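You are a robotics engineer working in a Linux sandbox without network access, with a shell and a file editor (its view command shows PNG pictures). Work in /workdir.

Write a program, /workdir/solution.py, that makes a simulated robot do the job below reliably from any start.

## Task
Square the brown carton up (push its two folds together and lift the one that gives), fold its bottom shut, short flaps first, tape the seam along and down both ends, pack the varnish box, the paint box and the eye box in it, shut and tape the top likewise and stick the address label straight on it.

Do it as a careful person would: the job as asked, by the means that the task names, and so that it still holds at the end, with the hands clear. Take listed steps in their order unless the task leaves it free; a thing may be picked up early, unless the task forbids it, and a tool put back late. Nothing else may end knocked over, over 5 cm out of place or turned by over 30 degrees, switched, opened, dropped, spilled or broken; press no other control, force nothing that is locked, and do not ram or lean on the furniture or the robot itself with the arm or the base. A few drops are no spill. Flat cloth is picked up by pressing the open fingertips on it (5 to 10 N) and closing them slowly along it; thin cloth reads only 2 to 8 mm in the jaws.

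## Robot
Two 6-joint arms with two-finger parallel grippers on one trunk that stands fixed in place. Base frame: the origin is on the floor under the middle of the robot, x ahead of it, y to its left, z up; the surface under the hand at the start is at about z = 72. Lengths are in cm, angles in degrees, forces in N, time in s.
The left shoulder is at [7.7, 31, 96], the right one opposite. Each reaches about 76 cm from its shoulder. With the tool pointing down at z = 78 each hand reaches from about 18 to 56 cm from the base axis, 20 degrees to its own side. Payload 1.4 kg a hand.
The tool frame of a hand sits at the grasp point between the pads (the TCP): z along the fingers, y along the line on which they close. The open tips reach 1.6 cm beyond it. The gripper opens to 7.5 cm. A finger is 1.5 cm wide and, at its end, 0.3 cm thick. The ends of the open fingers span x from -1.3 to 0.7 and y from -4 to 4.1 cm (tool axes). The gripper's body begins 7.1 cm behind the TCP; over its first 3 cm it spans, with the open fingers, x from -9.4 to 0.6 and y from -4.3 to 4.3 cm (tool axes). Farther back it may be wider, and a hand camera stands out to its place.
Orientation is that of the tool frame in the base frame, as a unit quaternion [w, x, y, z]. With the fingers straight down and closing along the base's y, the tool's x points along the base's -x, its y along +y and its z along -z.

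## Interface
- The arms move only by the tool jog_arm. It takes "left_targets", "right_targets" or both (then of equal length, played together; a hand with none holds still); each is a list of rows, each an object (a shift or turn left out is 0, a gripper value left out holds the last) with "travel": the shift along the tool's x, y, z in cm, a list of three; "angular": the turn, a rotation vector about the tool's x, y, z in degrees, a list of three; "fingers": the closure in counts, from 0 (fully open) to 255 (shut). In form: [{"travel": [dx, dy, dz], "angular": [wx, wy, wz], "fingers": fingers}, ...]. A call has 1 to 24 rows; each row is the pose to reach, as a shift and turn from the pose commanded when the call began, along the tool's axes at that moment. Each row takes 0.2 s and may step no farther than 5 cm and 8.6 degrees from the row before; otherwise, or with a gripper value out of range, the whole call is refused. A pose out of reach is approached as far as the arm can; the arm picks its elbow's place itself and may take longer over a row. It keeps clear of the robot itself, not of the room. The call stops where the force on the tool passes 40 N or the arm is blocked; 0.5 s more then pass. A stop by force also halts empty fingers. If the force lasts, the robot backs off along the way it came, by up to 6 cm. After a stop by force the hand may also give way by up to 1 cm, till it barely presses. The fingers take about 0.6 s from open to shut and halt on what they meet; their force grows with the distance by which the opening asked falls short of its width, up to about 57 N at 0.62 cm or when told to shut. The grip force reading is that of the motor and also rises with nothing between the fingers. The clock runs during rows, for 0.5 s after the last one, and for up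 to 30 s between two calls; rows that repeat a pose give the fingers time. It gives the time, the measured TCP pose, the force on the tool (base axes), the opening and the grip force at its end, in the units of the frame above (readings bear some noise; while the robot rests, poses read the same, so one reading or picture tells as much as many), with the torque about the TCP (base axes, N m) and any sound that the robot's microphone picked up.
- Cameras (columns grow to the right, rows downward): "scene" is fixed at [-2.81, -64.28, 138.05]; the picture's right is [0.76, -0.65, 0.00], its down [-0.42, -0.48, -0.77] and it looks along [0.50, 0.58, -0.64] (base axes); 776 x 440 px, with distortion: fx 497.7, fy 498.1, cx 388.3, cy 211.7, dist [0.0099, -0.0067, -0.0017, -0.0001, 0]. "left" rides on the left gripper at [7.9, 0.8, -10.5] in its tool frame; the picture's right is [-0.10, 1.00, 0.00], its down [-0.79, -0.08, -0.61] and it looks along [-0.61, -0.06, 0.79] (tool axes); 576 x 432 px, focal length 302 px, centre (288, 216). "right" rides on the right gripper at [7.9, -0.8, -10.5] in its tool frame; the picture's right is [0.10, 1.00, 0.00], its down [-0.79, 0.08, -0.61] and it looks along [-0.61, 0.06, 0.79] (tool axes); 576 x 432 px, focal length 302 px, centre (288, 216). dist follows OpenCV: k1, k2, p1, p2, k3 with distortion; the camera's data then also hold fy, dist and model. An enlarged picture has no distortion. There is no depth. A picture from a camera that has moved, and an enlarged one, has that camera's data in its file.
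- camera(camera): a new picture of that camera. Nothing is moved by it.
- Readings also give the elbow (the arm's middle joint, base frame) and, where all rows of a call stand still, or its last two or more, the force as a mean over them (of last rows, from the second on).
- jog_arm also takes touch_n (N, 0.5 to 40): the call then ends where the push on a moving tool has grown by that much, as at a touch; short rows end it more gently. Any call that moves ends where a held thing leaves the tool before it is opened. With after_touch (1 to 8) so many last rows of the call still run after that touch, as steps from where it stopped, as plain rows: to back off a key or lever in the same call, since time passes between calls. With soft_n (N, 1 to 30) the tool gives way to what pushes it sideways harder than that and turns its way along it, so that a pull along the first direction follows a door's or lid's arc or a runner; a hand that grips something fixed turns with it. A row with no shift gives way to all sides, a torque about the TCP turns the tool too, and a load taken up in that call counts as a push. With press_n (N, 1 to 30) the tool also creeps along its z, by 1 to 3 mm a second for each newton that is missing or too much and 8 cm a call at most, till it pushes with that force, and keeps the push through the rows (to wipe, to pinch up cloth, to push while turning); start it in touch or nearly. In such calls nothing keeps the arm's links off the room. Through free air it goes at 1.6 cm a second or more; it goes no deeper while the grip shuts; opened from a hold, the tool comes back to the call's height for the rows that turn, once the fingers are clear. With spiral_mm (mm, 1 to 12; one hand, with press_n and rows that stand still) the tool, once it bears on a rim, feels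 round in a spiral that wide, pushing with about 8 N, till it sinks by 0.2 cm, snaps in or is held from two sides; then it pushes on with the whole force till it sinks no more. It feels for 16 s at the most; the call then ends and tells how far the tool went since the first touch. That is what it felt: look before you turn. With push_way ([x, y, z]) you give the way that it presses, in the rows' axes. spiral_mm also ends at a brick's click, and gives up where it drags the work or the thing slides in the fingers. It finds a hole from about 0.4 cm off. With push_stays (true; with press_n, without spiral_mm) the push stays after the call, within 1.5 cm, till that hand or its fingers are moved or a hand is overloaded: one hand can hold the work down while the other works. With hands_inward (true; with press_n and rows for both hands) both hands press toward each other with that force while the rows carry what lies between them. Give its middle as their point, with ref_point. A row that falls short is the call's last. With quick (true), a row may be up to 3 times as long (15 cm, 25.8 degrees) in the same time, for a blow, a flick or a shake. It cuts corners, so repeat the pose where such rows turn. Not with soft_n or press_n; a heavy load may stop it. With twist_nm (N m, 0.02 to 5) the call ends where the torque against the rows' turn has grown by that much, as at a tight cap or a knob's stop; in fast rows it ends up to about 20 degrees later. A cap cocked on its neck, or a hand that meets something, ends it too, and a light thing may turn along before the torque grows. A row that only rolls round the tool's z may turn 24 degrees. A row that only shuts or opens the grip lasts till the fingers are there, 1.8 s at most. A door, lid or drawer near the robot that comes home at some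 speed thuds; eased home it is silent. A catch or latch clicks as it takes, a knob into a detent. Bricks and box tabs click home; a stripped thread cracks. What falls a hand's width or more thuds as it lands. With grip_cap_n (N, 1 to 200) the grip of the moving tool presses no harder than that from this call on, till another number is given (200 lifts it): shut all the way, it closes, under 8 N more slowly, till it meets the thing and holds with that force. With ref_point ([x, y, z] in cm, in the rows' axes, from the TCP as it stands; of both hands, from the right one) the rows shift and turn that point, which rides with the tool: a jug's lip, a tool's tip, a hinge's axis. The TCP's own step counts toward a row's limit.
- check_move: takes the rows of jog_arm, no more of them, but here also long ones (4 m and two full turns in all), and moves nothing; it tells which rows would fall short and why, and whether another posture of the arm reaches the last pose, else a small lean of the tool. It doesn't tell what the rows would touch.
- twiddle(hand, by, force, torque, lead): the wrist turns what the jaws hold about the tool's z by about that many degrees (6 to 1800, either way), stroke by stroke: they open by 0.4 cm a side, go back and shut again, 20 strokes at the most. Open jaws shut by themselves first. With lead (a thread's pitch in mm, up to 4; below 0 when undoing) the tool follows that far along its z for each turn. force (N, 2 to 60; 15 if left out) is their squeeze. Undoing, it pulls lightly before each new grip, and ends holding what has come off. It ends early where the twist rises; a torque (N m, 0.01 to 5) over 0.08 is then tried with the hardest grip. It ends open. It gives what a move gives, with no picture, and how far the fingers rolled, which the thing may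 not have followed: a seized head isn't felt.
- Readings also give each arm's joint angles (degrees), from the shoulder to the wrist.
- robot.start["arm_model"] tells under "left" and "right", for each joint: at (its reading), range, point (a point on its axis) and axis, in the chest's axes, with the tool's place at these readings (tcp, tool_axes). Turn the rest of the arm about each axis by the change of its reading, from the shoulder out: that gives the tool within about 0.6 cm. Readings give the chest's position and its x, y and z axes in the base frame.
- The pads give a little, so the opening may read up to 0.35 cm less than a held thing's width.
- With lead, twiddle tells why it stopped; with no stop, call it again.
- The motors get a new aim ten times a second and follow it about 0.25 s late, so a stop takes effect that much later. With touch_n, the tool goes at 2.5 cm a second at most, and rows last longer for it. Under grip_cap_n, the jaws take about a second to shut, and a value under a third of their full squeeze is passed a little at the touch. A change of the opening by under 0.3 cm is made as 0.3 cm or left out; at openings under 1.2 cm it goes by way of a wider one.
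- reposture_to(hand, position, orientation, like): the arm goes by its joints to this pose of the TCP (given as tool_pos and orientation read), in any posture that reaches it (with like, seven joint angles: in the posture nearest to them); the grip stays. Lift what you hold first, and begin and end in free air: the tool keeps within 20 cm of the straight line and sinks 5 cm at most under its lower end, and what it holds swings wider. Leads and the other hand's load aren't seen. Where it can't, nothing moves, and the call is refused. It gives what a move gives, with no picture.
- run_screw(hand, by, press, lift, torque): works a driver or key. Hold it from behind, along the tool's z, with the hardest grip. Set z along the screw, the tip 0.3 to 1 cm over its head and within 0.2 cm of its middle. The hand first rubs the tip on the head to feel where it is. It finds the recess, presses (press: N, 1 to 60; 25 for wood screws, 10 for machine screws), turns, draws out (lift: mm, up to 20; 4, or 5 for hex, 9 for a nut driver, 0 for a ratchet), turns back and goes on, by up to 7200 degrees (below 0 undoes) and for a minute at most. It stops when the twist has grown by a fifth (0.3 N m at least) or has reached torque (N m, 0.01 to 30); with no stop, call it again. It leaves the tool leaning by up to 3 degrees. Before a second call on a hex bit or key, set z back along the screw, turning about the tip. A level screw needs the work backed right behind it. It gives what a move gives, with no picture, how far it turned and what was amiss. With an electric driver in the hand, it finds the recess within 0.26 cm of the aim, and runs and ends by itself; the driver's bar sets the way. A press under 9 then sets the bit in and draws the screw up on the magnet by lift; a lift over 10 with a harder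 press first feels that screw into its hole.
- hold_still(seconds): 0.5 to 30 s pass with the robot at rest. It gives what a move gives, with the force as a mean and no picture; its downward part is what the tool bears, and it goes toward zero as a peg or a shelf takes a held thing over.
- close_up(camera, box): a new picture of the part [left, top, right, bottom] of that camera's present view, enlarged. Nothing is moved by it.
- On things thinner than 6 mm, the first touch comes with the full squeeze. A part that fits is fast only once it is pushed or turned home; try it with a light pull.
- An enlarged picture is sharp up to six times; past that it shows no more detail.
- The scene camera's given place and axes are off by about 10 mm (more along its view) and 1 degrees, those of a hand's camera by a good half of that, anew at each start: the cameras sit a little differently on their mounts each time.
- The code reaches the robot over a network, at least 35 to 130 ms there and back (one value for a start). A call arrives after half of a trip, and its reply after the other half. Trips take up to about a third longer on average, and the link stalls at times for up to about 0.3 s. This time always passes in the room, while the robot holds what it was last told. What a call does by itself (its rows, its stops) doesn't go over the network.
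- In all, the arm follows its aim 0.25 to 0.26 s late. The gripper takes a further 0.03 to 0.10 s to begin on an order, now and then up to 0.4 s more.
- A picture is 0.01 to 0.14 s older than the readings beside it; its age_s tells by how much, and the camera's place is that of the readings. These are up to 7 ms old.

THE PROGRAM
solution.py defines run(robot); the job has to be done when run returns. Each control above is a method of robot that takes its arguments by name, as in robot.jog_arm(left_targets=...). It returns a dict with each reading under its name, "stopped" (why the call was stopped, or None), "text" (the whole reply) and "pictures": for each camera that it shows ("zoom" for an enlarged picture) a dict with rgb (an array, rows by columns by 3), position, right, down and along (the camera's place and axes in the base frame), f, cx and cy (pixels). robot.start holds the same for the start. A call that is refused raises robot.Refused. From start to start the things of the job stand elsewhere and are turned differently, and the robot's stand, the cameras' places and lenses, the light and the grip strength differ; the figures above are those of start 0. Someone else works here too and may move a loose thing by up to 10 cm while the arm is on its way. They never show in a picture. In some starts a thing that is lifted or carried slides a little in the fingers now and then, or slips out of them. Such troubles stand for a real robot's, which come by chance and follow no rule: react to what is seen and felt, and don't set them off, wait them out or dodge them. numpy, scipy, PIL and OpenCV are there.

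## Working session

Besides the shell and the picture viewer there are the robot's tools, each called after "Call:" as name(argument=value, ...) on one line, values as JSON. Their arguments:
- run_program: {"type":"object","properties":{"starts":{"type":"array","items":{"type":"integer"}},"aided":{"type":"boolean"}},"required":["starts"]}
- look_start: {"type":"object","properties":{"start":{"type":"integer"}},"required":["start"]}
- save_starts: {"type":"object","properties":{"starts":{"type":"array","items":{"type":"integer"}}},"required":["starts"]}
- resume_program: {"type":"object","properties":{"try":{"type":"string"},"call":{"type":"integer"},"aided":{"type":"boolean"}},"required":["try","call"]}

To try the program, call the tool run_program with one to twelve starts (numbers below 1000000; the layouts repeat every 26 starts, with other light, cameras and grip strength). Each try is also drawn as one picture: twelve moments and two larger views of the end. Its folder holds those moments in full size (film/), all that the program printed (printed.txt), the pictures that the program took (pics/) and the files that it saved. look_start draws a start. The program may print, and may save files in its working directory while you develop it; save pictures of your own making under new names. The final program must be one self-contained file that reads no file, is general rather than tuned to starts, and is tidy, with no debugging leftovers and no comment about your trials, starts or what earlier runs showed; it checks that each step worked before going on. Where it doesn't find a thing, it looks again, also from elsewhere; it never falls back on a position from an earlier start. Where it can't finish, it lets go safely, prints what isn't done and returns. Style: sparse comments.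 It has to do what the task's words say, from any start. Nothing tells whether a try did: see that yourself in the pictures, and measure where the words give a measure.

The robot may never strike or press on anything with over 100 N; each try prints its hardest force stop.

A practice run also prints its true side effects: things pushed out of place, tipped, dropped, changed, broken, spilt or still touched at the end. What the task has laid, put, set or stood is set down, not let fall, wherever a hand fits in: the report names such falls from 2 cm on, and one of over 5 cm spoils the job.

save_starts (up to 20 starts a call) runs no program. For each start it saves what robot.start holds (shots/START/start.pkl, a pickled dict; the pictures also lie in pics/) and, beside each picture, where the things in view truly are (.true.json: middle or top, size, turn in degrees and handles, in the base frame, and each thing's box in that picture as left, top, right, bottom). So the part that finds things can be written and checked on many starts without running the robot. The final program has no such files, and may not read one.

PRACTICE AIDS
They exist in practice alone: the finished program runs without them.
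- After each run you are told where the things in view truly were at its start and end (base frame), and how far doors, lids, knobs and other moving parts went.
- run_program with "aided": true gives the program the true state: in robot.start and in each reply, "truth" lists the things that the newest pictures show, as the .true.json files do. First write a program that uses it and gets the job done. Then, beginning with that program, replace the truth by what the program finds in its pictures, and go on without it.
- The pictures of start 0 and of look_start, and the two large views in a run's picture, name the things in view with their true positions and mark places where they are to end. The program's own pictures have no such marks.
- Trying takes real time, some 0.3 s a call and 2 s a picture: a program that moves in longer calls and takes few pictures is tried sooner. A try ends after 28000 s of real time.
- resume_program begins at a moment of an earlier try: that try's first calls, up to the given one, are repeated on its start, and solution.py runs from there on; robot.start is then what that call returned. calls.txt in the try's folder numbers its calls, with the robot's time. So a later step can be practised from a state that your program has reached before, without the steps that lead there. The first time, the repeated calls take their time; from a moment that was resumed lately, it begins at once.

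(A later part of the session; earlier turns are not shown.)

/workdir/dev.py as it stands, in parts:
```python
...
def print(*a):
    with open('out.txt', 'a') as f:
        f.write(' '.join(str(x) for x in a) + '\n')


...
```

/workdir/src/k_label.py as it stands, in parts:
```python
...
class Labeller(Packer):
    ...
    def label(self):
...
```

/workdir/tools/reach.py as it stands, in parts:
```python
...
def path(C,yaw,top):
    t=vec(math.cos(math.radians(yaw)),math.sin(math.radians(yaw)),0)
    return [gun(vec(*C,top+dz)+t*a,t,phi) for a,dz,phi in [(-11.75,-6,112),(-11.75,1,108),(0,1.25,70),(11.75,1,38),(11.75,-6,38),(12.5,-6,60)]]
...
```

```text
truly, at the end (base frame, cm): brown carton middle [50.4, -12.6, 77.2], turned -96.0 degrees; address label middle [39.4, -11.8, 82.5], turned 174.0 degrees; brown carton right top flap middle [42.0, -18.7, 81.9], turned to 89.9 degrees (shut 90.0, open 0.0); brown carton right wall middle [41.6, -22.5, 77.2], turned to 89.9 degrees (shut 90.0, open 0.0); gift tray middle [35.3, 60.0, 73.7], turned -90.0 degrees; brown carton back top flap middle [38.9, -11.4, 82.3], turned to 90.2 degrees (shut 90.0, open 0.0); brown carton back wall middle [35.1, -11.0, 77.2], turned to 90.1 degrees (shut 90.0, open 0.0); brown carton front top flap middle [46.6, -12.2, 82.3], turned to 90.2 degrees (shut 90.0, open 0.0)
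truly, parts that move: brown carton left bottom flap turns from 90 (shut) to 0 (open) degrees: 0 at the start, 0 to 124.6 on the way, 89.7 at the end; brown carton front bottom flap turns from 90 (shut) to 0 (open) degrees: 0 at the start, -1.7 to 90.3 on the way, 90 at the end; brown carton left wall turns from 90 (shut) to 0 (open) degrees: 2 at the start, 2 to 135 on the way, 89.9 at the end; brown carton back bottom flap turns from 90 (shut) to 0 (open) degrees: 0 at the start, -0.4 to 90.3 on the way, 90 at the end; brown carton right bottom flap turns from 90 (shut) to 0 (open) degrees: -0 at the start, -0 to 107.8 on the way, 89.7 at the end; brown carton back wall turns from 90 (shut) to 0 (open) degrees: 178 at the start, 45 to 178 on the way, 90.1 at the end; brown carton left top flap turns from 90 (shut) to 0 (open) degrees: 0 at the start, -1.6 to 109.6 on the way, 89.9 at the end; brown carton right wall turns from 90 (shut) to 0 (open) degrees: 2 at the start, 2 to 135 on the way, 89.9 at the end

start 190: the program ran to its end; ended at 1564 s after 849 calls; force stops 0; side effects: none; picture: runs/094_start190/film.png
truly, at the start (base frame, cm): varnish box middle [32.3, 3.0, 74.1], turned -90.0 degrees; brown carton inside top [39.3, -19.5, 79.8], turned -90.0 degrees; paint box middle [47.5, 6.6, 73.6], turned 90.0 degrees; eye box middle [30.8, 15.9, 73.4], turned 61.0 degrees; address label middle [55.3, 7.0, 79.5], turned -90.0 degrees; brown carton left bottom flap middle [35.3, -16.5, 72.8], turned to 0.0 degrees (shut 90.0, open 0.0); brown carton front bottom flap middle [34.9, -19.5, 72.2], turned to 0.0 degrees (shut 90.0, open 0.0); folded yellow t-shirt middle [46.5, 54.5, 75.0], turned -89.0 degrees; brown carton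 left wall middle [43.8, -16.5, 72.8], turned to 2.0 degrees (shut 90.0, open 0.0); folded blue t-shirt middle [45.7, 54.9, 73.0], turned -91.0 degrees; brown carton back bottom flap middle [34.9, -34.5, 73.1], turned to 0.0 degrees (shut 90.0, open 0.0); gift tray middle [25.3, 55.0, 73.7], turned -90.0 degrees; brown carton back wall middle [43.8, -34.5, 73.1], turned to 178.0 degrees (shut 90.0, open 0.0); brown carton right bottom flap middle [35.3, -37.5, 72.4], turned to -0.0 degrees (shut 90.0, open 0.0); brown carton right wall middle [43.8, -37.5, 72.4], turned to 2.0 degrees (shut 90.0, open 0.0); brown carton left top flap middle [52.3, -16.5, 72.8], turned to 0.0 degrees (shut 90.0, open 0.0)
truly, at the end (base frame, cm): brown carton middle [47.1, -15.9, 77.2], turned -94.0 degrees; address label middle [36.5, -15.1, 82.5], turned 176.0 degrees; brown carton right top flap middle [38.9, -22.2, 81.9], turned to 89.9 degrees (shut 90.0, open 0.0); brown carton right wall middle [38.6, -26.0, 77.2], turned to 89.9 degrees (shut 90.0, open 0.0); brown carton back top flap middle [35.6, -15.0, 82.3], turned to 90.2 degrees (shut 90.0, open 0.0); brown carton back wall middle [31.8, -14.7, 77.2], turned to 90.1 degrees (shut 90.0, open 0.0); brown carton front top flap middle [43.3, -15.6, 82.3], turned to 90.2 degrees (shut 90.0, open 0.0); folded blue t-shirt middle [45.7, 54.9, 73.0], turned -91.0 degrees; red tape gun middle [45.6, -59.2, 74.9], turned 11.0 degrees
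truly, parts that move: brown carton left bottom flap turns from 90 (shut) to 0 (open) degrees: 0 at the start, 0 to 121.6 on the way, 89.7 at the end; brown carton front bottom flap turns from 90 (shut) to 0 (open) degrees: 0 at the start, -1 to 90.3 on the way, 90 at the end; brown carton left wall turns from 90 (shut) to 0 (open) degrees: 2 at the start, 2 to 135 on the way, 89.9 at the end; brown carton back bottom flap turns from 90 (shut) to 0 (open) degrees: 0 at the start, 0 to 90.3 on the way, 90 at the end; brown carton back wall turns from 90 (shut) to 0 (open) degrees: 178 at the start, 45 to 178 on the way, 90.1 at the end; brown carton right bottom flap turns from 90 (shut) to 0 (open) degrees: -0 at the start, -0 to 107.9 on the way, 89.7 at the end; brown carton right wall turns from 90 (shut) to 0 (open) degrees: 2 at the start, 2 to 135 on the way, 89.9 at the end; brown carton left top flap turns from 90 (shut) to 0 (open) degrees: 0 at the start, 0 to 104.3 on the way, 89.9 at the end

start 191: the program ran to its end; ended at 1612 s after 851 calls; force stops 0; side effects: none; picture: runs/094_start191/film.png
truly, at the start (base frame, cm): varnish box middle [36.5, 29.6, 74.1], turned -94.0 degrees; brown carton inside top [45.1, -6.5, 79.8], turned -122.0 degrees; paint box middle [41.8, 12.4, 73.6], turned -89.0 degrees; eye box middle [48.6, 26.8, 73.4], turned 93.0 degrees; address label middle [51.1, 12.8, 79.5], turned -108.0 degrees; brown carton back bottom flap middle [33.4, -16.8, 73.1], turned to 0.0 degrees (shut 90.0, open 0.0); brown carton right bottom flap middle [32.1, -19.6, 72.4], turned to -0.0 degrees (shut 90.0, open 0.0); brown carton front bottom flap middle [41.4, -4.1, 72.2], turned to 0.0 degrees (shut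 90.0, open 0.0); brown carton left bottom flap middle [43.3, -1.8, 72.8], turned to 0.0 degrees (shut 90.0, open 0.0); brown carton back wall middle [40.9, -21.5, 73.1], turned to 178.0 degrees (shut 90.0, open 0.0); brown carton right wall middle [39.3, -24.1, 72.4], turned to 2.0 degrees (shut 90.0, open 0.0); label feeder middle [53.5, 12.0, 75.7], turned -108.0 degrees; brown carton left wall middle [50.5, -6.3, 72.8], turned to 2.0 degrees (shut 90.0, open 0.0); brown carton back top flap middle [48.5, -26.3, 73.1], turned to 0.0 degrees (shut 90.0, open 0.0); brown carton right top flap middle [46.5, -28.6, 72.4], turned to -0.0 degrees (shut 90.0, open 0.0); brown carton front top flap middle [56.4, -13.6, 72.2], turned to 0.0 degrees (shut 90.0, open 0.0)
truly, at the end (base frame, cm): brown carton middle [47.2, -18.4, 77.2], turned -98.0 degrees; address label middle [36.2, -17.3, 82.5], turned 172.0 degrees; brown carton right top flap middle [38.7, -24.1, 81.9], turned to 89.9 degrees (shut 90.0, open 0.0); brown carton right wall middle [38.1, -27.9, 77.2], turned to 89.9 degrees (shut 90.0, open 0.0); brown carton back top flap middle [35.8, -16.8, 82.3], turned to 90.2 degrees (shut 90.0, open 0.0); brown carton back wall middle [32.0, -16.2, 77.2], turned to 90.1 degrees (shut 90.0, open 0.0); brown carton front top flap middle [43.4, -17.8, 82.3], turned to 90.2 degrees (shut 90.0, open 0.0); red tape gun middle [44.5, -51.9, 74.9], turned 7.0 degrees
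truly, parts that move: brown carton back bottom flap turns from 90 (shut) to 0 (open) degrees: 0 at the start, -1 to 90.3 on the way, 90 at the end; brown carton right bottom flap turns from 90 (shut) to 0 (open) degrees: -0 at the start, -0 to 106.4 on the way, 89.7 at the end; brown carton front bottom flap turns from 90 (shut) to 0 (open) degrees: 0 at the start, -1.3 to 90.3 on the way, 90 at the end; brown carton left bottom flap turns from 90 (shut) to 0 (open) degrees: 0 at the start, 0 to 109.6 on the way, 89.7 at the end; brown carton back wall turns from 90 (shut) to 0 (open) degrees: 178 at the start, 45 to 178 on the way, 90.1 at the end; brown carton right wall turns from 90 (shut) to 0 (open) degrees: 2 at the start, 2 to 135 on the way, 89.9 at the end; brown carton left wall turns from 90 (shut) to 0 (open) degrees: 2 at the start, 2 to 135 on the way, 89.9 at the end; brown carton back top flap turns from 90 (shut) to 0 (open) degrees: 0 at the start, -0.1 to 90.3 on the way, 90.2 at the end

start 192: the program ran to its end; ended at 1531 s after 823 calls; force stops 0; side effects: none; picture: runs/094_start192/film.png
truly, at the start (base frame, cm): varnish box middle [31.1, 16.1, 74.1], turned -85.0 degrees; brown carton inside top [35.2, -13.7, 79.8], turned -92.0 degrees; paint box middle [51.0, 11.6, 73.6], turned 73.0 degrees; eye box middle [42.2, 13.2, 73.4], turned -93.0 degrees; address label middle [48.9, 28.0, 79.5], turned -102.0 degrees; brown carton left bottom flap middle [31.3, -10.5, 72.8], turned to 0.0 degrees (shut 90.0, open 0.0); brown carton front bottom flap middle [30.8, -13.5, 72.2], turned to 0.0 degrees (shut 90.0, open 0.0); brown carton left wall middle [39.8, -10.8, 72.8], turned to 2.0 degrees (shut 90.0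, open 0.0); brown carton back bottom flap middle [30.2, -28.5, 73.1], turned to 0.0 degrees (shut 90.0, open 0.0); brown carton left top flap middle [48.3, -11.2, 72.8], turned to 0.0 degrees (shut 90.0, open 0.0); brown carton back wall middle [39.1, -28.8, 73.1], turned to 178.0 degrees (shut 90.0, open 0.0); brown carton front top flap middle [48.6, -14.2, 72.2], turned to 0.0 degrees (shut 90.0, open 0.0); brown carton right bottom flap middle [30.4, -31.5, 72.4], turned to -0.0 degrees (shut 90.0, open 0.0); brown carton right wall middle [38.9, -31.9, 72.4], turned to 2.0 degrees (shut 90.0, open 0.0); gift tray middle [25.3, 65.0, 73.7], turned -90.0 degrees; brown carton back top flap middle [47.9, -29.2, 73.1], turned to 0.0 degrees (shut 90.0, open 0.0)
truly, at the end (base frame, cm): brown carton middle [47.3, -14.6, 77.2], turned -97.0 degrees; address label middle [36.6, -13.9, 82.5], turned 172.0 degrees; brown carton right top flap middle [38.8, -20.4, 81.9], turned to 89.9 degrees (shut 90.0, open 0.0); label feeder middle [41.2, 29.2, 75.7], turned -105.0 degrees; brown carton right wall middle [38.3, -24.2, 77.2], turned to 89.8 degrees (shut 90.0, open 0.0); gift tray middle [25.3, 65.0, 73.7], turned -90.0 degrees; red tape gun middle [48.3, -49.7, 74.9], turned 4.0 degrees; brown carton front top flap middle [43.5, -14.1, 82.3], turned to 90.2 degrees (shut 90.0, open 0.0); folded yellow t-shirt middle [46.5, 64.5, 75.0], turned -89.0 degrees; folded blue t-shirt middle [45.7, 64.9, 73.0], turned -91.0 degrees
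truly, parts that move: brown carton left bottom flap turns from 90 (shut) to 0 (open) degrees: 0 at the start, 0 to 117.6 on the way, 89.7 at the end; brown carton front bottom flap turns from 90 (shut) to 0 (open) degrees: 0 at the start, -2.7 to 90.3 on the way, 90 at the end; brown carton left wall turns from 90 (shut) to 0 (open) degrees: 2 at the start, 2 to 135 on the way, 89.8 at the end; brown carton back bottom flap turns from 90 (shut) to 0 (open) degrees: 0 at the start, -4 to 90.3 on the way, 90.1 at the end; brown carton left top flap turns from 90 (shut) to 0 (open) degrees: 0 at the start, -1.2 to 106.3 on the way, 89.9 at the end; brown carton back wall turns from 90 (shut) to 0 (open) degrees: 178 at the start, 45 to 178 on the way, 90.2 at the end; brown carton front top flap turns from 90 (shut) to 0 (open) degrees: 0 at the start, -1.8 to 90.3 on the way, 90.2 at the end; brown carton right bottom flap turns from 90 (shut) to 0 (open) degrees: -0 at the start, -0 to 107.9 on the way, 89.7 at the end

start 194: the program ran to its end; ended at 1630 s after 879 calls; force stops 0; side effects: none; picture: runs/094_start194/film.png
truly, at the start (base frame, cm): brown carton middle [43.1, -21.8, 72.2], turned -89.0 degrees; varnish box middle [35.6, 11.2, 74.1], turned 140.0 degrees; brown carton inside top [38.7, -21.8, 79.8], turned -89.0 degrees; paint box middle [40.3, -2.4, 73.6], turned -154.0 degrees; eye box middle [38.3, 23.2, 73.4], turned 108.0 degrees; address label middle [60.3, 7.0, 79.5], turned -90.0 degrees; brown carton left bottom flap middle [34.6, -18.9, 72.8], turned to 0.0 degrees (shut 90.0, open 0.0); brown carton front bottom flap middle [34.3, -21.9, 72.2], turned to 0.0 degrees (shut 90.0, open 0.0); brown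 carton left wall middle [43.1, -18.7, 72.8], turned to 2.0 degrees (shut 90.0, open 0.0); brown carton back bottom flap middle [34.5, -36.9, 73.1], turned to 0.0 degrees (shut 90.0, open 0.0); brown carton back wall middle [43.3, -36.7, 73.1], turned to 178.0 degrees (shut 90.0, open 0.0); brown carton left top flap middle [51.6, -18.6, 72.8], turned to 0.0 degrees (shut 90.0, open 0.0); brown carton right bottom flap middle [34.9, -39.9, 72.4], turned to -0.0 degrees (shut 90.0, open 0.0); brown carton front top flap middle [52.0, -21.6, 72.2], turned to 0.0 degrees (shut 90.0, open 0.0); brown carton right wall middle [43.4, -39.8, 72.4], turned to 2.0 degrees (shut 90.0, open 0.0); brown carton back top flap middle [52.2, -36.6, 73.1], turned to 0.0 degrees (shut 90.0, open 0.0)
truly, at the end (base frame, cm): brown carton middle [47.7, -15.8, 77.2], turned -103.0 degrees; address label middle [37.0, -13.8, 82.5], turned 168.0 degrees; gift tray middle [30.3, 55.0, 73.7], turned -90.0 degrees; brown carton right top flap middle [38.6, -20.8, 81.9], turned to 89.9 degrees (shut 90.0, open 0.0); brown carton right wall middle [37.8, -24.5, 77.2], turned to 89.8 degrees (shut 90.0, open 0.0); brown carton back top flap middle [36.4, -13.3, 82.3], turned to 90.2 degrees (shut 90.0, open 0.0); brown carton front top flap middle [43.9, -14.9, 82.3], turned to 90.2 degrees (shut 90.0, open 0.0); folded yellow t-shirt middle [51.5, 54.5, 75.0], turned -89.0 degrees; brown carton back wall middle [32.7, -12.4, 77.2], turned to 90.2 degrees (shut 90.0, open 0.0); folded blue t-shirt middle [50.7, 54.9, 73.0], turned -91.0 degrees
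truly, parts that move: brown carton left bottom flap turns from 90 (shut) to 0 (open) degrees: 0 at the start, 0 to 122.4 on the way, 89.7 at the end; brown carton front bottom flap turns from 90 (shut) to 0 (open) degrees: 0 at the start, -2.1 to 90.3 on the way, 90 at the end; brown carton left wall turns from 90 (shut) to 0 (open) degrees: 2 at the start, 2 to 135 on the way, 89.8 at the end; brown carton back bottom flap turns from 90 (shut) to 0 (open) degrees: 0 at the start, -1.4 to 90.3 on the way, 90 at the end; brown carton back wall turns from 90 (shut) to 0 (open) degrees: 178 at the start, 45 to 178 on the way, 90.2 at the end; brown carton left top flap turns from 90 (shut) to 0 (open) degrees: 0 at the start, -1.2 to 106.1 on the way, 89.9 at the end; brown carton right bottom flap turns from 90 (shut) to 0 (open) degrees: -0 at the start, -0 to 126.8 on the way, 89.7 at the end; brown carton front top flap turns from 90 (shut) to 0 (open) degrees: 0 at the start, -0.4 to 90.3 on the way, 90.2 at the end
Taking stock, because the paint box has slipped out of the fingers.

start 196: the program ran to its end; ended at 1616 s after 843 calls; force stops 0; side effects: none; picture: runs/094_start196/film.png
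truly, at the start (base frame, cm): brown carton middle [39.7, -0.2, 72.2], turned -98.0 degrees; varnish box middle [27.3, 18.0, 74.1], turned -90.0 degrees; brown carton inside top [35.3, 0.4, 79.8], turned -98.0 degrees; paint box middle [35.8, 18.0, 73.6], turned -90.0 degrees; eye box middle [38.3, 27.7, 73.4], turned -127.0 degrees; address label middle [50.3, 22.0, 79.5], turned -90.0 degrees; brown carton front bottom flap middle [30.9, 1.0, 72.2], turned to 0.0 degrees (shut 90.0, open 0.0); brown carton left bottom flap middle [31.7, 3.9, 72.8], turned to 0.0 degrees (shut 90.0, open 0.0); brown carton back bottom flap middle [28.8, -13.9, 73.1], turned to 0.0 degrees (shut 90.0, open 0.0); brown carton left wall middle [40.1, 2.7, 72.8], turned to 2.0 degrees (shut 90.0, open 0.0); brown carton right bottom flap middle [28.8, -16.9, 72.4], turned to -0.0 degrees (shut 90.0, open 0.0); brown carton back wall middle [37.6, -15.1, 73.1], turned to 178.0 degrees (shut 90.0, open 0.0); brown carton right wall middle [37.2, -18.1, 72.4], turned to 2.0 degrees (shut 90.0, open 0.0); brown carton left top flap middle [48.5, 1.6, 72.8], turned to 0.0 degrees (shut 90.0, open 0.0); brown carton front top flap middle [48.5, -1.5, 72.2], turned to 0.0 degrees (shut 90.0, open 0.0); brown carton back top flap middle [46.4, -16.3, 73.1], turned to 0.0 degrees (shut 90.0, open 0.0)
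truly, at the end (base frame, cm): brown carton middle [46.3, -13.7, 77.2], turned -98.0 degrees; address label middle [35.4, -12.4, 82.5], turned 172.0 degrees; brown carton right top flap middle [37.7, -19.5, 81.9], turned to 89.9 degrees (shut 90.0, open 0.0); red tape gun middle [40.3, -44.4, 74.9], turned 11.0 degrees; brown carton right wall middle [37.1, -23.2, 77.2], turned to 89.9 degrees (shut 90.0, open 0.0); brown carton back top flap middle [34.8, -12.1, 82.3], turned to 90.2 degrees (shut 90.0, open 0.0); brown carton front top flap middle [42.5, -13.2, 82.3], turned to 90.2 degrees (shut 90.0, open 0.0); brown carton back wall middle [31.0, -11.6, 77.2], turned to 90.1 degrees (shut 90.0, open 0.0); folded yellow t-shirt middle [41.6, 69.5, 75.0], turned -89.0 degrees
truly, parts that move: brown carton front bottom flap turns from 90 (shut) to 0 (open) degrees: 0 at the start, -1.6 to 90.3 on the way, 90 at the end; brown carton left bottom flap turns from 90 (shut) to 0 (open) degrees: 0 at the start, 0 to 109.9 on the way, 89.7 at the end; brown carton back bottom flap turns from 90 (shut) to 0 (open) degrees: 0 at the start, -0.9 to 90.3 on the way, 90 at the end; brown carton left wall turns from 90 (shut) to 0 (open) degrees: 2 at the start, 2 to 135 on the way, 89.9 at the end; brown carton right bottom flap turns from 90 (shut) to 0 (open) degrees: -0 at the start, -0 to 109.2 on the way, 89.7 at the end; brown carton back wall turns from 90 (shut) to 0 (open) degrees: 178 at the start, 45 to 178 on the way, 90.1 at the end; brown carton right wall turns from 90 (shut) to 0 (open) degrees: 2 at the start, 2 to 135 on the way, 89.9 at the end; brown carton left top flap turns from 90 (shut) to 0 (open) degrees: 0 at the start, -0.8 to 107.8 on the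 way, 89.9 at the end

start 201: the program ran to its end; ended at 1521 s after 817 calls; force stops 0; side effects: none; picture: runs/094_start201/film.png
truly, at the start (base frame, cm): brown carton middle [43.3, -9.9, 72.2], turned -83.0 degrees; varnish box middle [45.2, 23.3, 74.1], turned -121.0 degrees; brown carton inside top [38.8, -10.5, 79.8], turned -83.0 degrees; paint box middle [43.2, 9.4, 73.6], turned 11.0 degrees; eye box middle [33.2, 12.4, 73.4], turned 169.0 degrees; address label middle [60.2, 12.8, 79.5], turned -55.0 degrees; brown carton front bottom flap middle [34.5, -11.0, 72.2], turned to 0.0 degrees (shut 90.0, open 0.0); brown carton left bottom flap middle [34.5, -8.0, 72.8], turned to 0.0 degrees (shut 90.0, open 0.0); brown carton back bottom flap middle [36.4, -25.9, 73.1], turned to 0.0 degrees (shut 90.0, open 0.0); brown carton right bottom flap middle [37.1, -28.8, 72.4], turned to -0.0 degrees (shut 90.0, open 0.0); brown carton left wall middle [42.9, -6.9, 72.8], turned to 2.0 degrees (shut 90.0, open 0.0); brown carton back wall middle [45.2, -24.8, 73.1], turned to 178.0 degrees (shut 90.0, open 0.0); brown carton right wall middle [45.6, -27.8, 72.4], turned to 2.0 degrees (shut 90.0, open 0.0); label feeder middle [62.4, 14.3, 75.7], turned -55.0 degrees; brown carton left top flap middle [51.3, -5.8, 72.8], turned to 0.0 degrees (shut 90.0, open 0.0); brown carton front top flap middle [52.1, -8.8, 72.2], turned to 0.0 degrees (shut 90.0, open 0.0)
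truly, at the end (base frame, cm): brown carton middle [46.7, -20.5, 77.2], turned -88.0 degrees; address label middle [35.4, -20.9, 82.5], turned -179.0 degrees; brown carton right top flap middle [39.3, -27.7, 81.9], turned to 89.8 degrees (shut 90.0, open 0.0); brown carton back top flap middle [35.2, -21.0, 82.3], turned to 90.1 degrees (shut 90.0, open 0.0); brown carton right wall middle [39.4, -31.5, 77.2], turned to 89.8 degrees (shut 90.0, open 0.0); brown carton back wall middle [31.3, -21.1, 77.2], turned to 90.2 degrees (shut 90.0, open 0.0); brown carton front top flap middle [42.9, -20.7, 82.3], turned to 90.1 degrees (shut 90.0, open 0.0); gift tray middle [30.3, 65.0, 73.7], turned -90.0 degrees
truly, parts that move: brown carton front bottom flap turns from 90 (shut) to 0 (open) degrees: 0 at the start, -1.3 to 90.3 on the way, 90 at the end; brown carton left bottom flap turns from 90 (shut) to 0 (open) degrees: 0 at the start, 0 to 109.8 on the way, 89.7 at the end; brown carton back bottom flap turns from 90 (shut) to 0 (open) degrees: 0 at the start, -0.5 to 90.1 on the way, 90 at the end; brown carton right bottom flap turns from 90 (shut) to 0 (open) degrees: -0 at the start, -0 to 108.3 on the way, 89.7 at the end; brown carton left wall turns from 90 (shut) to 0 (open) degrees: 2 at the start, 2 to 135 on the way, 89.8 at the end; brown carton back wall turns from 90 (shut) to 0 (open) degrees: 178 at the start, 45 to 178 on the way, 90.2 at the end; brown carton right wall turns from 90 (shut) to 0 (open) degrees: 2 at the start, 2 to 135 on the way, 89.8 at the end; brown carton left top flap turns from 90 (shut) to 0 (open) degrees: 0 at the start, -0.1 to 107.4 on the way, 89.8 at the end

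start 202: the program ran to its end; ended at 2160 s after 1124 calls; force stops 0; side effects: none; picture: runs/094_start202/film.png
truly, at the start (base frame, cm): brown carton middle [42.6, -10.4, 72.2], turned -77.0 degrees; varnish box middle [39.9, 21.1, 74.1], turned -48.0 degrees; brown carton inside top [38.2, -11.4, 79.8], turned -77.0 degrees; paint box middle [59.2, 30.7, 73.6], turned -127.0 degrees; eye box middle [49.0, 9.4, 73.4], turned -17.0 degrees; address label middle [67.5, 13.2, 79.5], turned -78.0 degrees; brown carton left bottom flap middle [33.6, -9.4, 72.8], turned to 0.0 degrees (shut 90.0, open 0.0); brown carton front bottom flap middle [33.9, -12.4, 72.2], turned to 0.0 degrees (shut 90.0, open 0.0); brown carton back bottom flap middle [37.3, -27.0, 73.1], turned to 0.0 degrees (shut 90.0, open 0.0); brown carton left wall middle [41.9, -7.4, 72.8], turned to 2.0 degrees (shut 90.0, open 0.0); brown carton right bottom flap middle [38.4, -29.8, 72.4], turned to -0.0 degrees (shut 90.0, open 0.0); brown carton back wall middle [46.0, -25.0, 73.1], turned to 178.0 degrees (shut 90.0, open 0.0); brown carton right wall middle [46.7, -27.9, 72.4], turned to 2.0 degrees (shut 90.0, open 0.0); brown carton left top flap middle [50.2, -5.5, 72.8], turned to 0.0 degrees (shut 90.0, open 0.0); brown carton front top flap middle [51.2, -8.4, 72.2], turned to 0.0 degrees (shut 90.0, open 0.0); brown carton back top flap middle [54.6, -23.0, 73.1], turned to 0.0 degrees (shut 90.0, open 0.0)
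truly, at the end (base frame, cm): brown carton middle [45.2, -15.2, 77.2], turned -103.0 degrees; address label middle [34.7, -13.1, 82.5], turned 167.0 degrees; brown carton right top flap middle [36.1, -20.1, 81.9], turned to 89.9 degrees (shut 90.0, open 0.0); brown carton right wall middle [35.2, -23.8, 77.2], turned to 89.8 degrees (shut 90.0, open 0.0); brown carton back top flap middle [33.9, -12.6, 82.3], turned to 90.2 degrees (shut 90.0, open 0.0); gift tray middle [30.3, 65.0, 73.7], turned -90.0 degrees; brown carton front top flap middle [41.4, -14.3, 82.3], turned to 90.2 degrees (shut 90.0, open 0.0); brown carton back wall middle [30.2, -11.7, 77.2], turned to 90.2 degrees (shut 90.0, open 0.0)
truly, parts that move: brown carton left bottom flap turns from 90 (shut) to 0 (open) degrees: 0 at the start, 0 to 108.8 on the way, 89.7 at the end; brown carton front bottom flap turns from 90 (shut) to 0 (open) degrees: 0 at the start, -2.2 to 90.3 on the way, 90 at the end; brown carton back bottom flap turns from 90 (shut) to 0 (open) degrees: 0 at the start, -2.2 to 90.3 on the way, 90 at the end; brown carton left wall turns from 90 (shut) to 0 (open) degrees: 2 at the start, 2 to 135 on the way, 89.8 at the end; brown carton right bottom flap turns from 90 (shut) to 0 (open) degrees: -0 at the start, -0 to 107.7 on the way, 89.7 at the end; brown carton back wall turns from 90 (shut) to 0 (open) degrees: 178 at the start, 45 to 178 on the way, 90.2 at the end; brown carton right wall turns from 90 (shut) to 0 (open) degrees: 2 at the start, 2 to 135 on the way, 89.8 at the end; brown carton left top flap turns from 90 (shut) to 0 (open) degrees: 0 at the start, -1.5 to 106.5 on the way, 89.9 at the end
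The tape may not cover the whole seam.
Taking stock, because the tape gun has slipped out of the fingers.
Taking stock, because the carton is not where it should be.

start 203: the program ran to its end; ended at 1544 s after 840 calls; force stops 0; side effects: none; picture: runs/094_start203/film.png
truly, at the start (base frame, cm): brown carton middle [38.8, -9.5, 72.2], turned -90.0 degrees; varnish box middle [43.4, 30.1, 74.1], turned -133.0 degrees; brown carton inside top [34.3, -9.5, 79.8], turned -90.0 degrees; paint box middle [47.1, 6.2, 73.6], turned 173.0 degrees; eye box middle [28.7, 28.7, 73.4], turned 164.0 degrees; address label middle [50.3, 17.0, 79.5], turned -90.0 degrees; brown carton left bottom flap middle [30.3, -6.5, 72.8], turned to 0.0 degrees (shut 90.0, open 0.0); brown carton front bottom flap middle [29.9, -9.5, 72.2], turned to 0.0 degrees (shut 90.0, open 0.0); brown carton left wall middle [38.8, -6.5, 72.8], turned to 2.0 degrees (shut 90.0, open 0.0); brown carton left top flap middle [47.3, -6.5, 72.8], turned to 0.0 degrees (shut 90.0, open 0.0); brown carton front top flap middle [47.7, -9.5, 72.2], turned to 0.0 degrees (shut 90.0, open 0.0); brown carton back bottom flap middle [29.9, -24.5, 73.1], turned to 0.0 degrees (shut 90.0, open 0.0); brown carton back wall middle [38.8, -24.5, 73.1], turned to 178.0 degrees (shut 90.0, open 0.0); brown carton right bottom flap middle [30.3, -27.5, 72.4], turned to -0.0 degrees (shut 90.0, open 0.0); brown carton right wall middle [38.8, -27.5, 72.4], turned to 2.0 degrees (shut 90.0, open 0.0); label feeder middle [52.9, 17.0, 75.7], turned -90.0 degrees
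truly, at the end (base frame, cm): brown carton middle [46.0, -15.1, 77.2], turned -99.0 degrees; address label middle [35.3, -13.7, 82.5], turned 169.0 degrees; brown carton right top flap middle [37.3, -20.7, 81.9], turned to 89.9 degrees (shut 90.0, open 0.0); brown carton right wall middle [36.7, -24.4, 77.2], turned to 89.8 degrees (shut 90.0, open 0.0); red tape gun middle [40.2, -49.4, 74.9], turned 11.0 degrees; brown carton back top flap middle [34.6, -13.3, 82.3], turned to 90.2 degrees (shut 90.0, open 0.0); gift tray middle [20.3, 65.0, 73.7], turned -90.0 degrees; brown carton front top flap middle [42.3, -14.5, 82.3], turned to 90.2 degrees (shut 90.0, open 0.0); brown carton back wall middle [30.9, -12.6, 77.2], turned to 90.2 degrees (shut 90.0, open 0.0); folded yellow t-shirt middle [41.5, 64.6, 75.0], turned -89.0 degrees; folded blue t-shirt middle [40.7, 64.9, 73.0], turned -91.0 degrees
truly, parts that move: brown carton left bottom flap turns from 90 (shut) to 0 (open) degrees: 0 at the start, 0 to 121 on the way, 89.7 at the end; brown carton front bottom flap turns from 90 (shut) to 0 (open) degrees: 0 at the start, -3 to 90.3 on the way, 90 at the end; brown carton left wall turns from 90 (shut) to 0 (open) degrees: 2 at the start, 2 to 135 on the way, 89.8 at the end; brown carton left top flap turns from 90 (shut) to 0 (open) degrees: 0 at the start, -1 to 107 on the way, 89.9 at the end; brown carton front top flap turns from 90 (shut) to 0 (open) degrees: 0 at the start, -1.7 to 90.3 on the way, 90.2 at the end; brown carton back bottom flap turns from 90 (shut) to 0 (open) degrees: 0 at the start, -2.9 to 90.3 on the way, 90 at the end; brown carton back wall turns from 90 (shut) to 0 (open) degrees: 178 at the start, 45 to 178 on the way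, 90.2 at the end; brown carton right bottom flap turns from 90 (shut) to 0 (open) degrees: -0 at the start, -0 to 107.1 on the way, 89.7 at the end
```

```bash
cd /workdir && cat tools/ends.py && ls runs/094_start202 runs/094_start202/film && ls runs/094_start202/pics | wc -l && cat runs/094_*/printed.txt && head -5 runs/094_start202/calls.txt && grep -n "def sheet" -A12 tools/ns.py
```

```text
"""ends.py TRY: for each start, the last hand-camera picture of the label and the two end views of the top tape."""
import sys,glob,cv2,numpy as np
ims=[]
for d in sorted(glob.glob(f'/workdir/runs/{sys.argv[1]}_*')):
    f=sorted(glob.glob(d+'/film/*'))
    im=cv2.imread(f[int(sys.argv[2]) if len(sys.argv)>2 else -1]);im=cv2.resize(im,(480,480*im.shape[0]//im.shape[1]),interpolation=cv2.INTER_AREA)
    cv2.putText(im,d.split('start')[-1],(4,18),0,.6,(0,0,255),2);ims.append(im)
ims+=[ims[0]*0]*(-len(ims)%4)
cv2.imwrite('/tmp/m.png',np.concatenate([np.concatenate(ims[i:i+4],1) for i in range(0,len(ims),4)]))
runs/094_start202:
calls.txt
film
film.png
pics
printed.txt
solution.py

runs/094_start202/film:
00_0s.png
01_247s.png
02_802s.png
03_1038s.png
04_1333s.png
05_1556s.png
06_1707s.png
07_1795s.png
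08_1945s.png
09_2053s.png
10_2126s.png
11_2160s.png
494
Taking stock, because the paint box has slipped out of the fingers.
The tape may not cover the whole seam.
Taking stock, because the tape gun has slipped out of the fingers.
Taking stock, because the carton is not where it should be.
1 3.2 s jog_arm
2 6.8 s jog_arm
3 6.9 s camera
4 9.4 s jog_arm
5 9.5 s camera
27:def sheet(ims,cols,w=384,f='/tmp/m.png'):
28-    ims=[cv2.resize(i,(w,w*i.shape[0]//i.shape[1]),interpolation=cv2.INTER_AREA) for i in ims];H=max(i.shape[0] for i in ims)
29-    ims=[np.pad(i,((0,H-i.shape[0]),(0,0),(0,0))) for i in ims];ims+=[ims[0]*0]*(-len(ims)%cols)
30-    save(f,np.concatenate([np.concatenate(ims[i:i+cols],1) for i in range(0,len(ims),cols)]))
31-def cal(s):
32-    V,mounts,E,P=pickle.load(open(f'/workdir/cache/cal{s}.pkl','rb'));ERRORS.update(E)
33-    return V,mounts,P,{t['name']:t for v in V for t in v.truth or []}
34-def outline(v,parts,im=None,col=(0,255,0),k=1):
35-    im=cv2.resize(v.rgb,None,fx=k,fy=k,interpolation=cv2.INTER_CUBIC) if im is None else im
36-    for faces,_ in parts:
37-        px,d=v.project(faces[0])
38-        if (d>1).all(): cv2.polylines(im,list((((px+.5)*k-.5)*16).round().astype(np.int32)),True,col,1,cv2.LINE_AA,4)
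39-    return im
```

View /workdir/runs/094_start202/film.png

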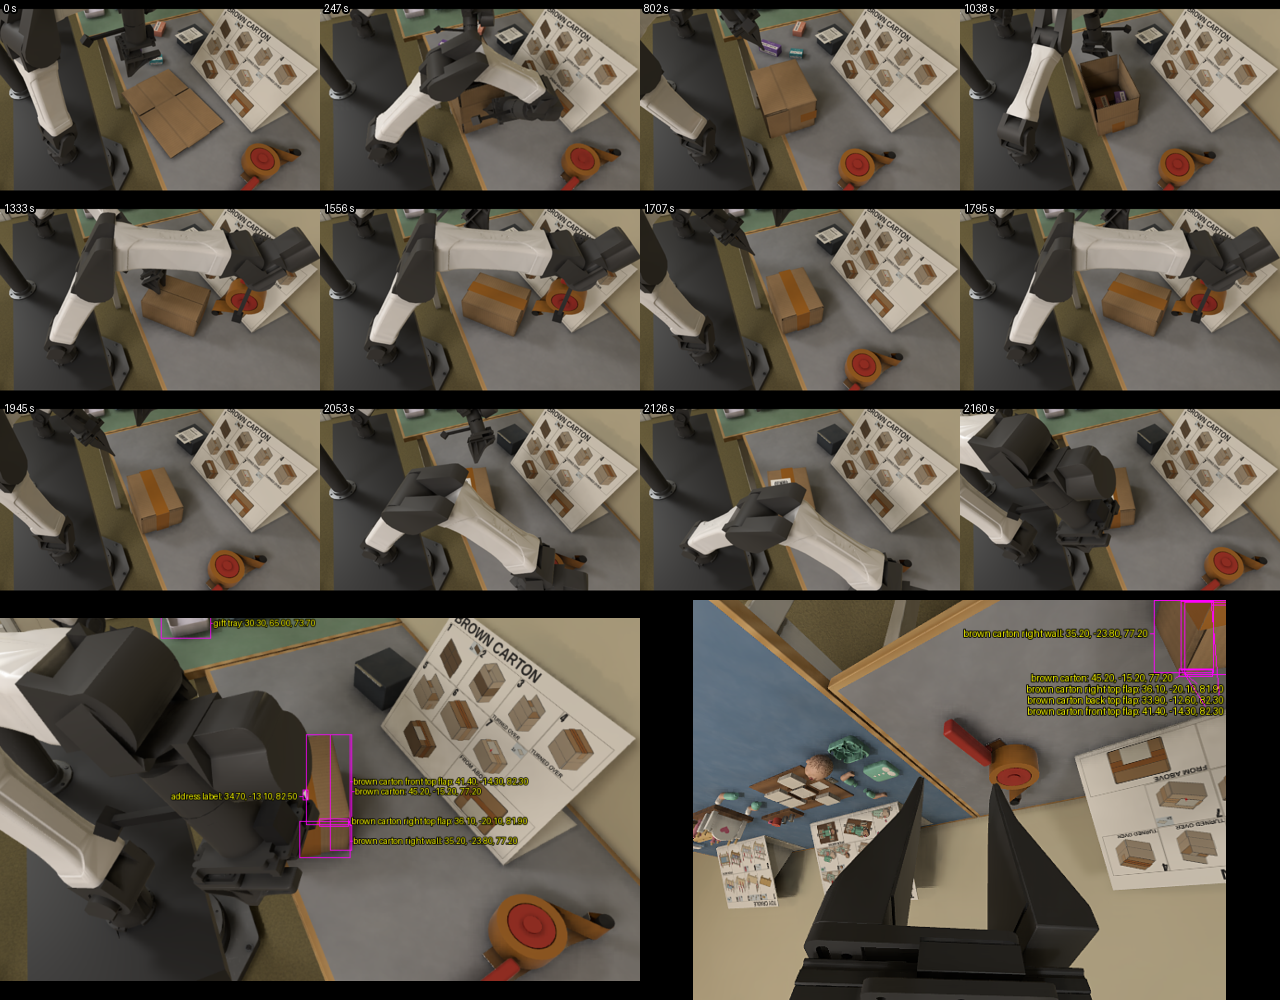

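```bash
cd /workdir && ls runs/094_start202/pics | head -8 && cat > tools/checks.py <<'EOF'
"""checks.py TRY [start]: the program's pictures of both taped ends, of the packed boxes and of the label."""
import sys,glob,cv2,numpy as np,re,os
def groups(d):
    P=sorted((int(os.path.basename(f).split('_')[0]),os.path.basename(f).split('_')[1][:-4],f) for f in glob.glob(d+'/pics/*.png'))
    G=[]
    for p in P:
        if G and p[0]==G[-1][-1][0]+1: G[-1].append(p)
        else: G.append([p])
    return G
def ends(d):
    G=groups(d)
    return [(a[0],b[0]) for a,b in zip(G,G[1:]) if len(a)==len(b)==1 and (a[0][1],b[0][1])==('left','right') and a[0][0]>100]
if __name__=='__main__':
    for d in sorted(glob.glob(f'/workdir/runs/{sys.argv[1]}_*')):
        print(d[-3:],[(a[0],b[0]) for a,b in ends(d)],[g[0][0] for g in groups(d) if len(g)==1 and g[0][1]=='right' and g[0][0]>100])
EOF
python3 tools/checks.py 094
```

```text
000_left.json
000_left.png
000_right.json
000_right.png
000_scene.json
000_scene.png
004_right.json
004_right.png
182 [(429, 432), (795, 798)] [432, 504, 541, 580, 798]
186 [(419, 422), (785, 788)] [422, 495, 534, 570, 788]
188 [(422, 425), (786, 789)] [425, 499, 536, 574, 789]
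189 [(482, 485), (856, 859)] [485, 572, 611, 649, 859]
190 [(451, 454), (818, 821)] [454, 527, 564, 601, 821]
191 [(430, 433), (818, 821)] [433, 509, 556, 602, 821]
192 [(422, 425), (793, 796)] [425, 499, 538, 577, 796]
194 [(431, 434), (848, 851)] [434, 498, 575, 613, 851]
196 [(440, 443), (808, 811)] [443, 516, 552, 589, 811]
201 [(411, 414), (767, 770)] [414, 491, 530, 553, 770]
202 [(434, 437), (814, 817), (934, 937), (1054, 1057)] [437, 512, 562, 598, 817, 937, 1057]
203 [(445, 448), (807, 810)] [448, 523, 561, 598, 810]
```

```bash
cd /workdir && cat > /tmp/v.py <<'EOF'
import cv2,numpy as np
d='/workdir/runs/094_start202/pics/'
ims=[cv2.imread(d+f'{n}_{h}.png') for n,h in ((814,'left'),(934,'left'),(1054,'left'),(817,'right'),(937,'right'),(1057,'right'))]
cv2.imwrite('/tmp/m.png',np.concatenate([np.concatenate(ims[:3],1),np.concatenate(ims[3:],1)]))
EOF
python3 /tmp/v.py
```

```text
(no output)
```

View /tmp/m.png

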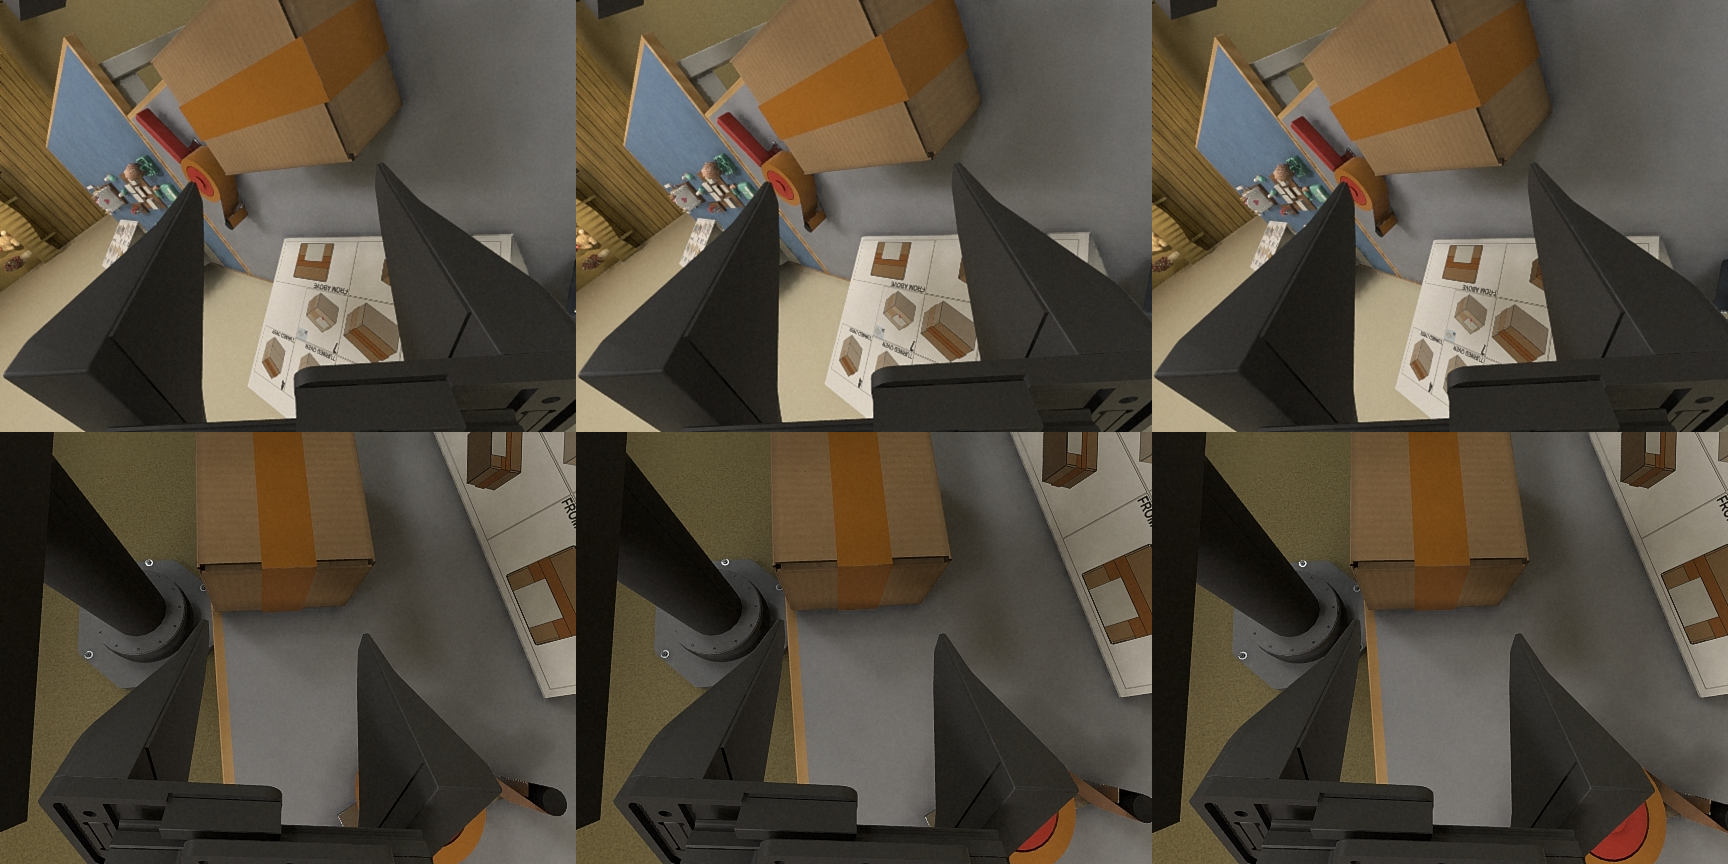

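```bash
cd /workdir && cat > /tmp/v.py <<'EOF'
import cv2,numpy as np,glob,sys
sys.path.insert(0,'/workdir/tools')
from checks import ends
d='/workdir/runs/094_start202/pics/'
for n,(u,v) in ((817,(288,147)),(937,(288,145)),(1057,(290,146))):
    im=cv2.imread(d+f'{n}_right.png')[...,::-1].astype(float);L=np.log(im+6);w=L[...,0]-L[...,2]
    print(n,[[round(float(np.median(w[v+dv-2:v+dv+3,u+du-4:u+du+5])),2) for du in (-42,0,42)] for dv in (-50,-4,4,10)])
def sheet(k,out):
    ims=[]
    for d in sorted(glob.glob('/workdir/runs/094_*')):
        E=ends(d);a,b=E[0] if k==0 else E[-1]
        im=np.concatenate([cv2.resize(cv2.imread(p[2])[:290,110:470],(240,193),interpolation=cv2.INTER_AREA) for p in (a,b)],1)
        cv2.putText(im,d[-3:],(4,18),0,.6,(0,0,255),2);ims.append(im)
    return np.concatenate([np.concatenate(ims[i:i+3],1) for i in range(0,12,3)])
cv2.imwrite('/tmp/m.png',sheet(0,0));cv2.imwrite('/tmp/m2.png',sheet(1,0))
EOF
python3 /tmp/v.py
```

```text
817 [[0.64, 1.49, 0.65], [0.66, 1.14, 0.71], [0.68, 1.09, 0.69], [0.67, 1.08, 0.68]]
937 [[0.64, 1.47, 0.63], [0.68, 1.12, 0.72], [0.68, 1.11, 0.72], [0.67, 1.13, 0.71]]
1057 [[0.64, 1.45, 0.64], [0.68, 1.13, 0.71], [0.66, 1.14, 0.69], [0.68, 1.1, 0.67]]
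```

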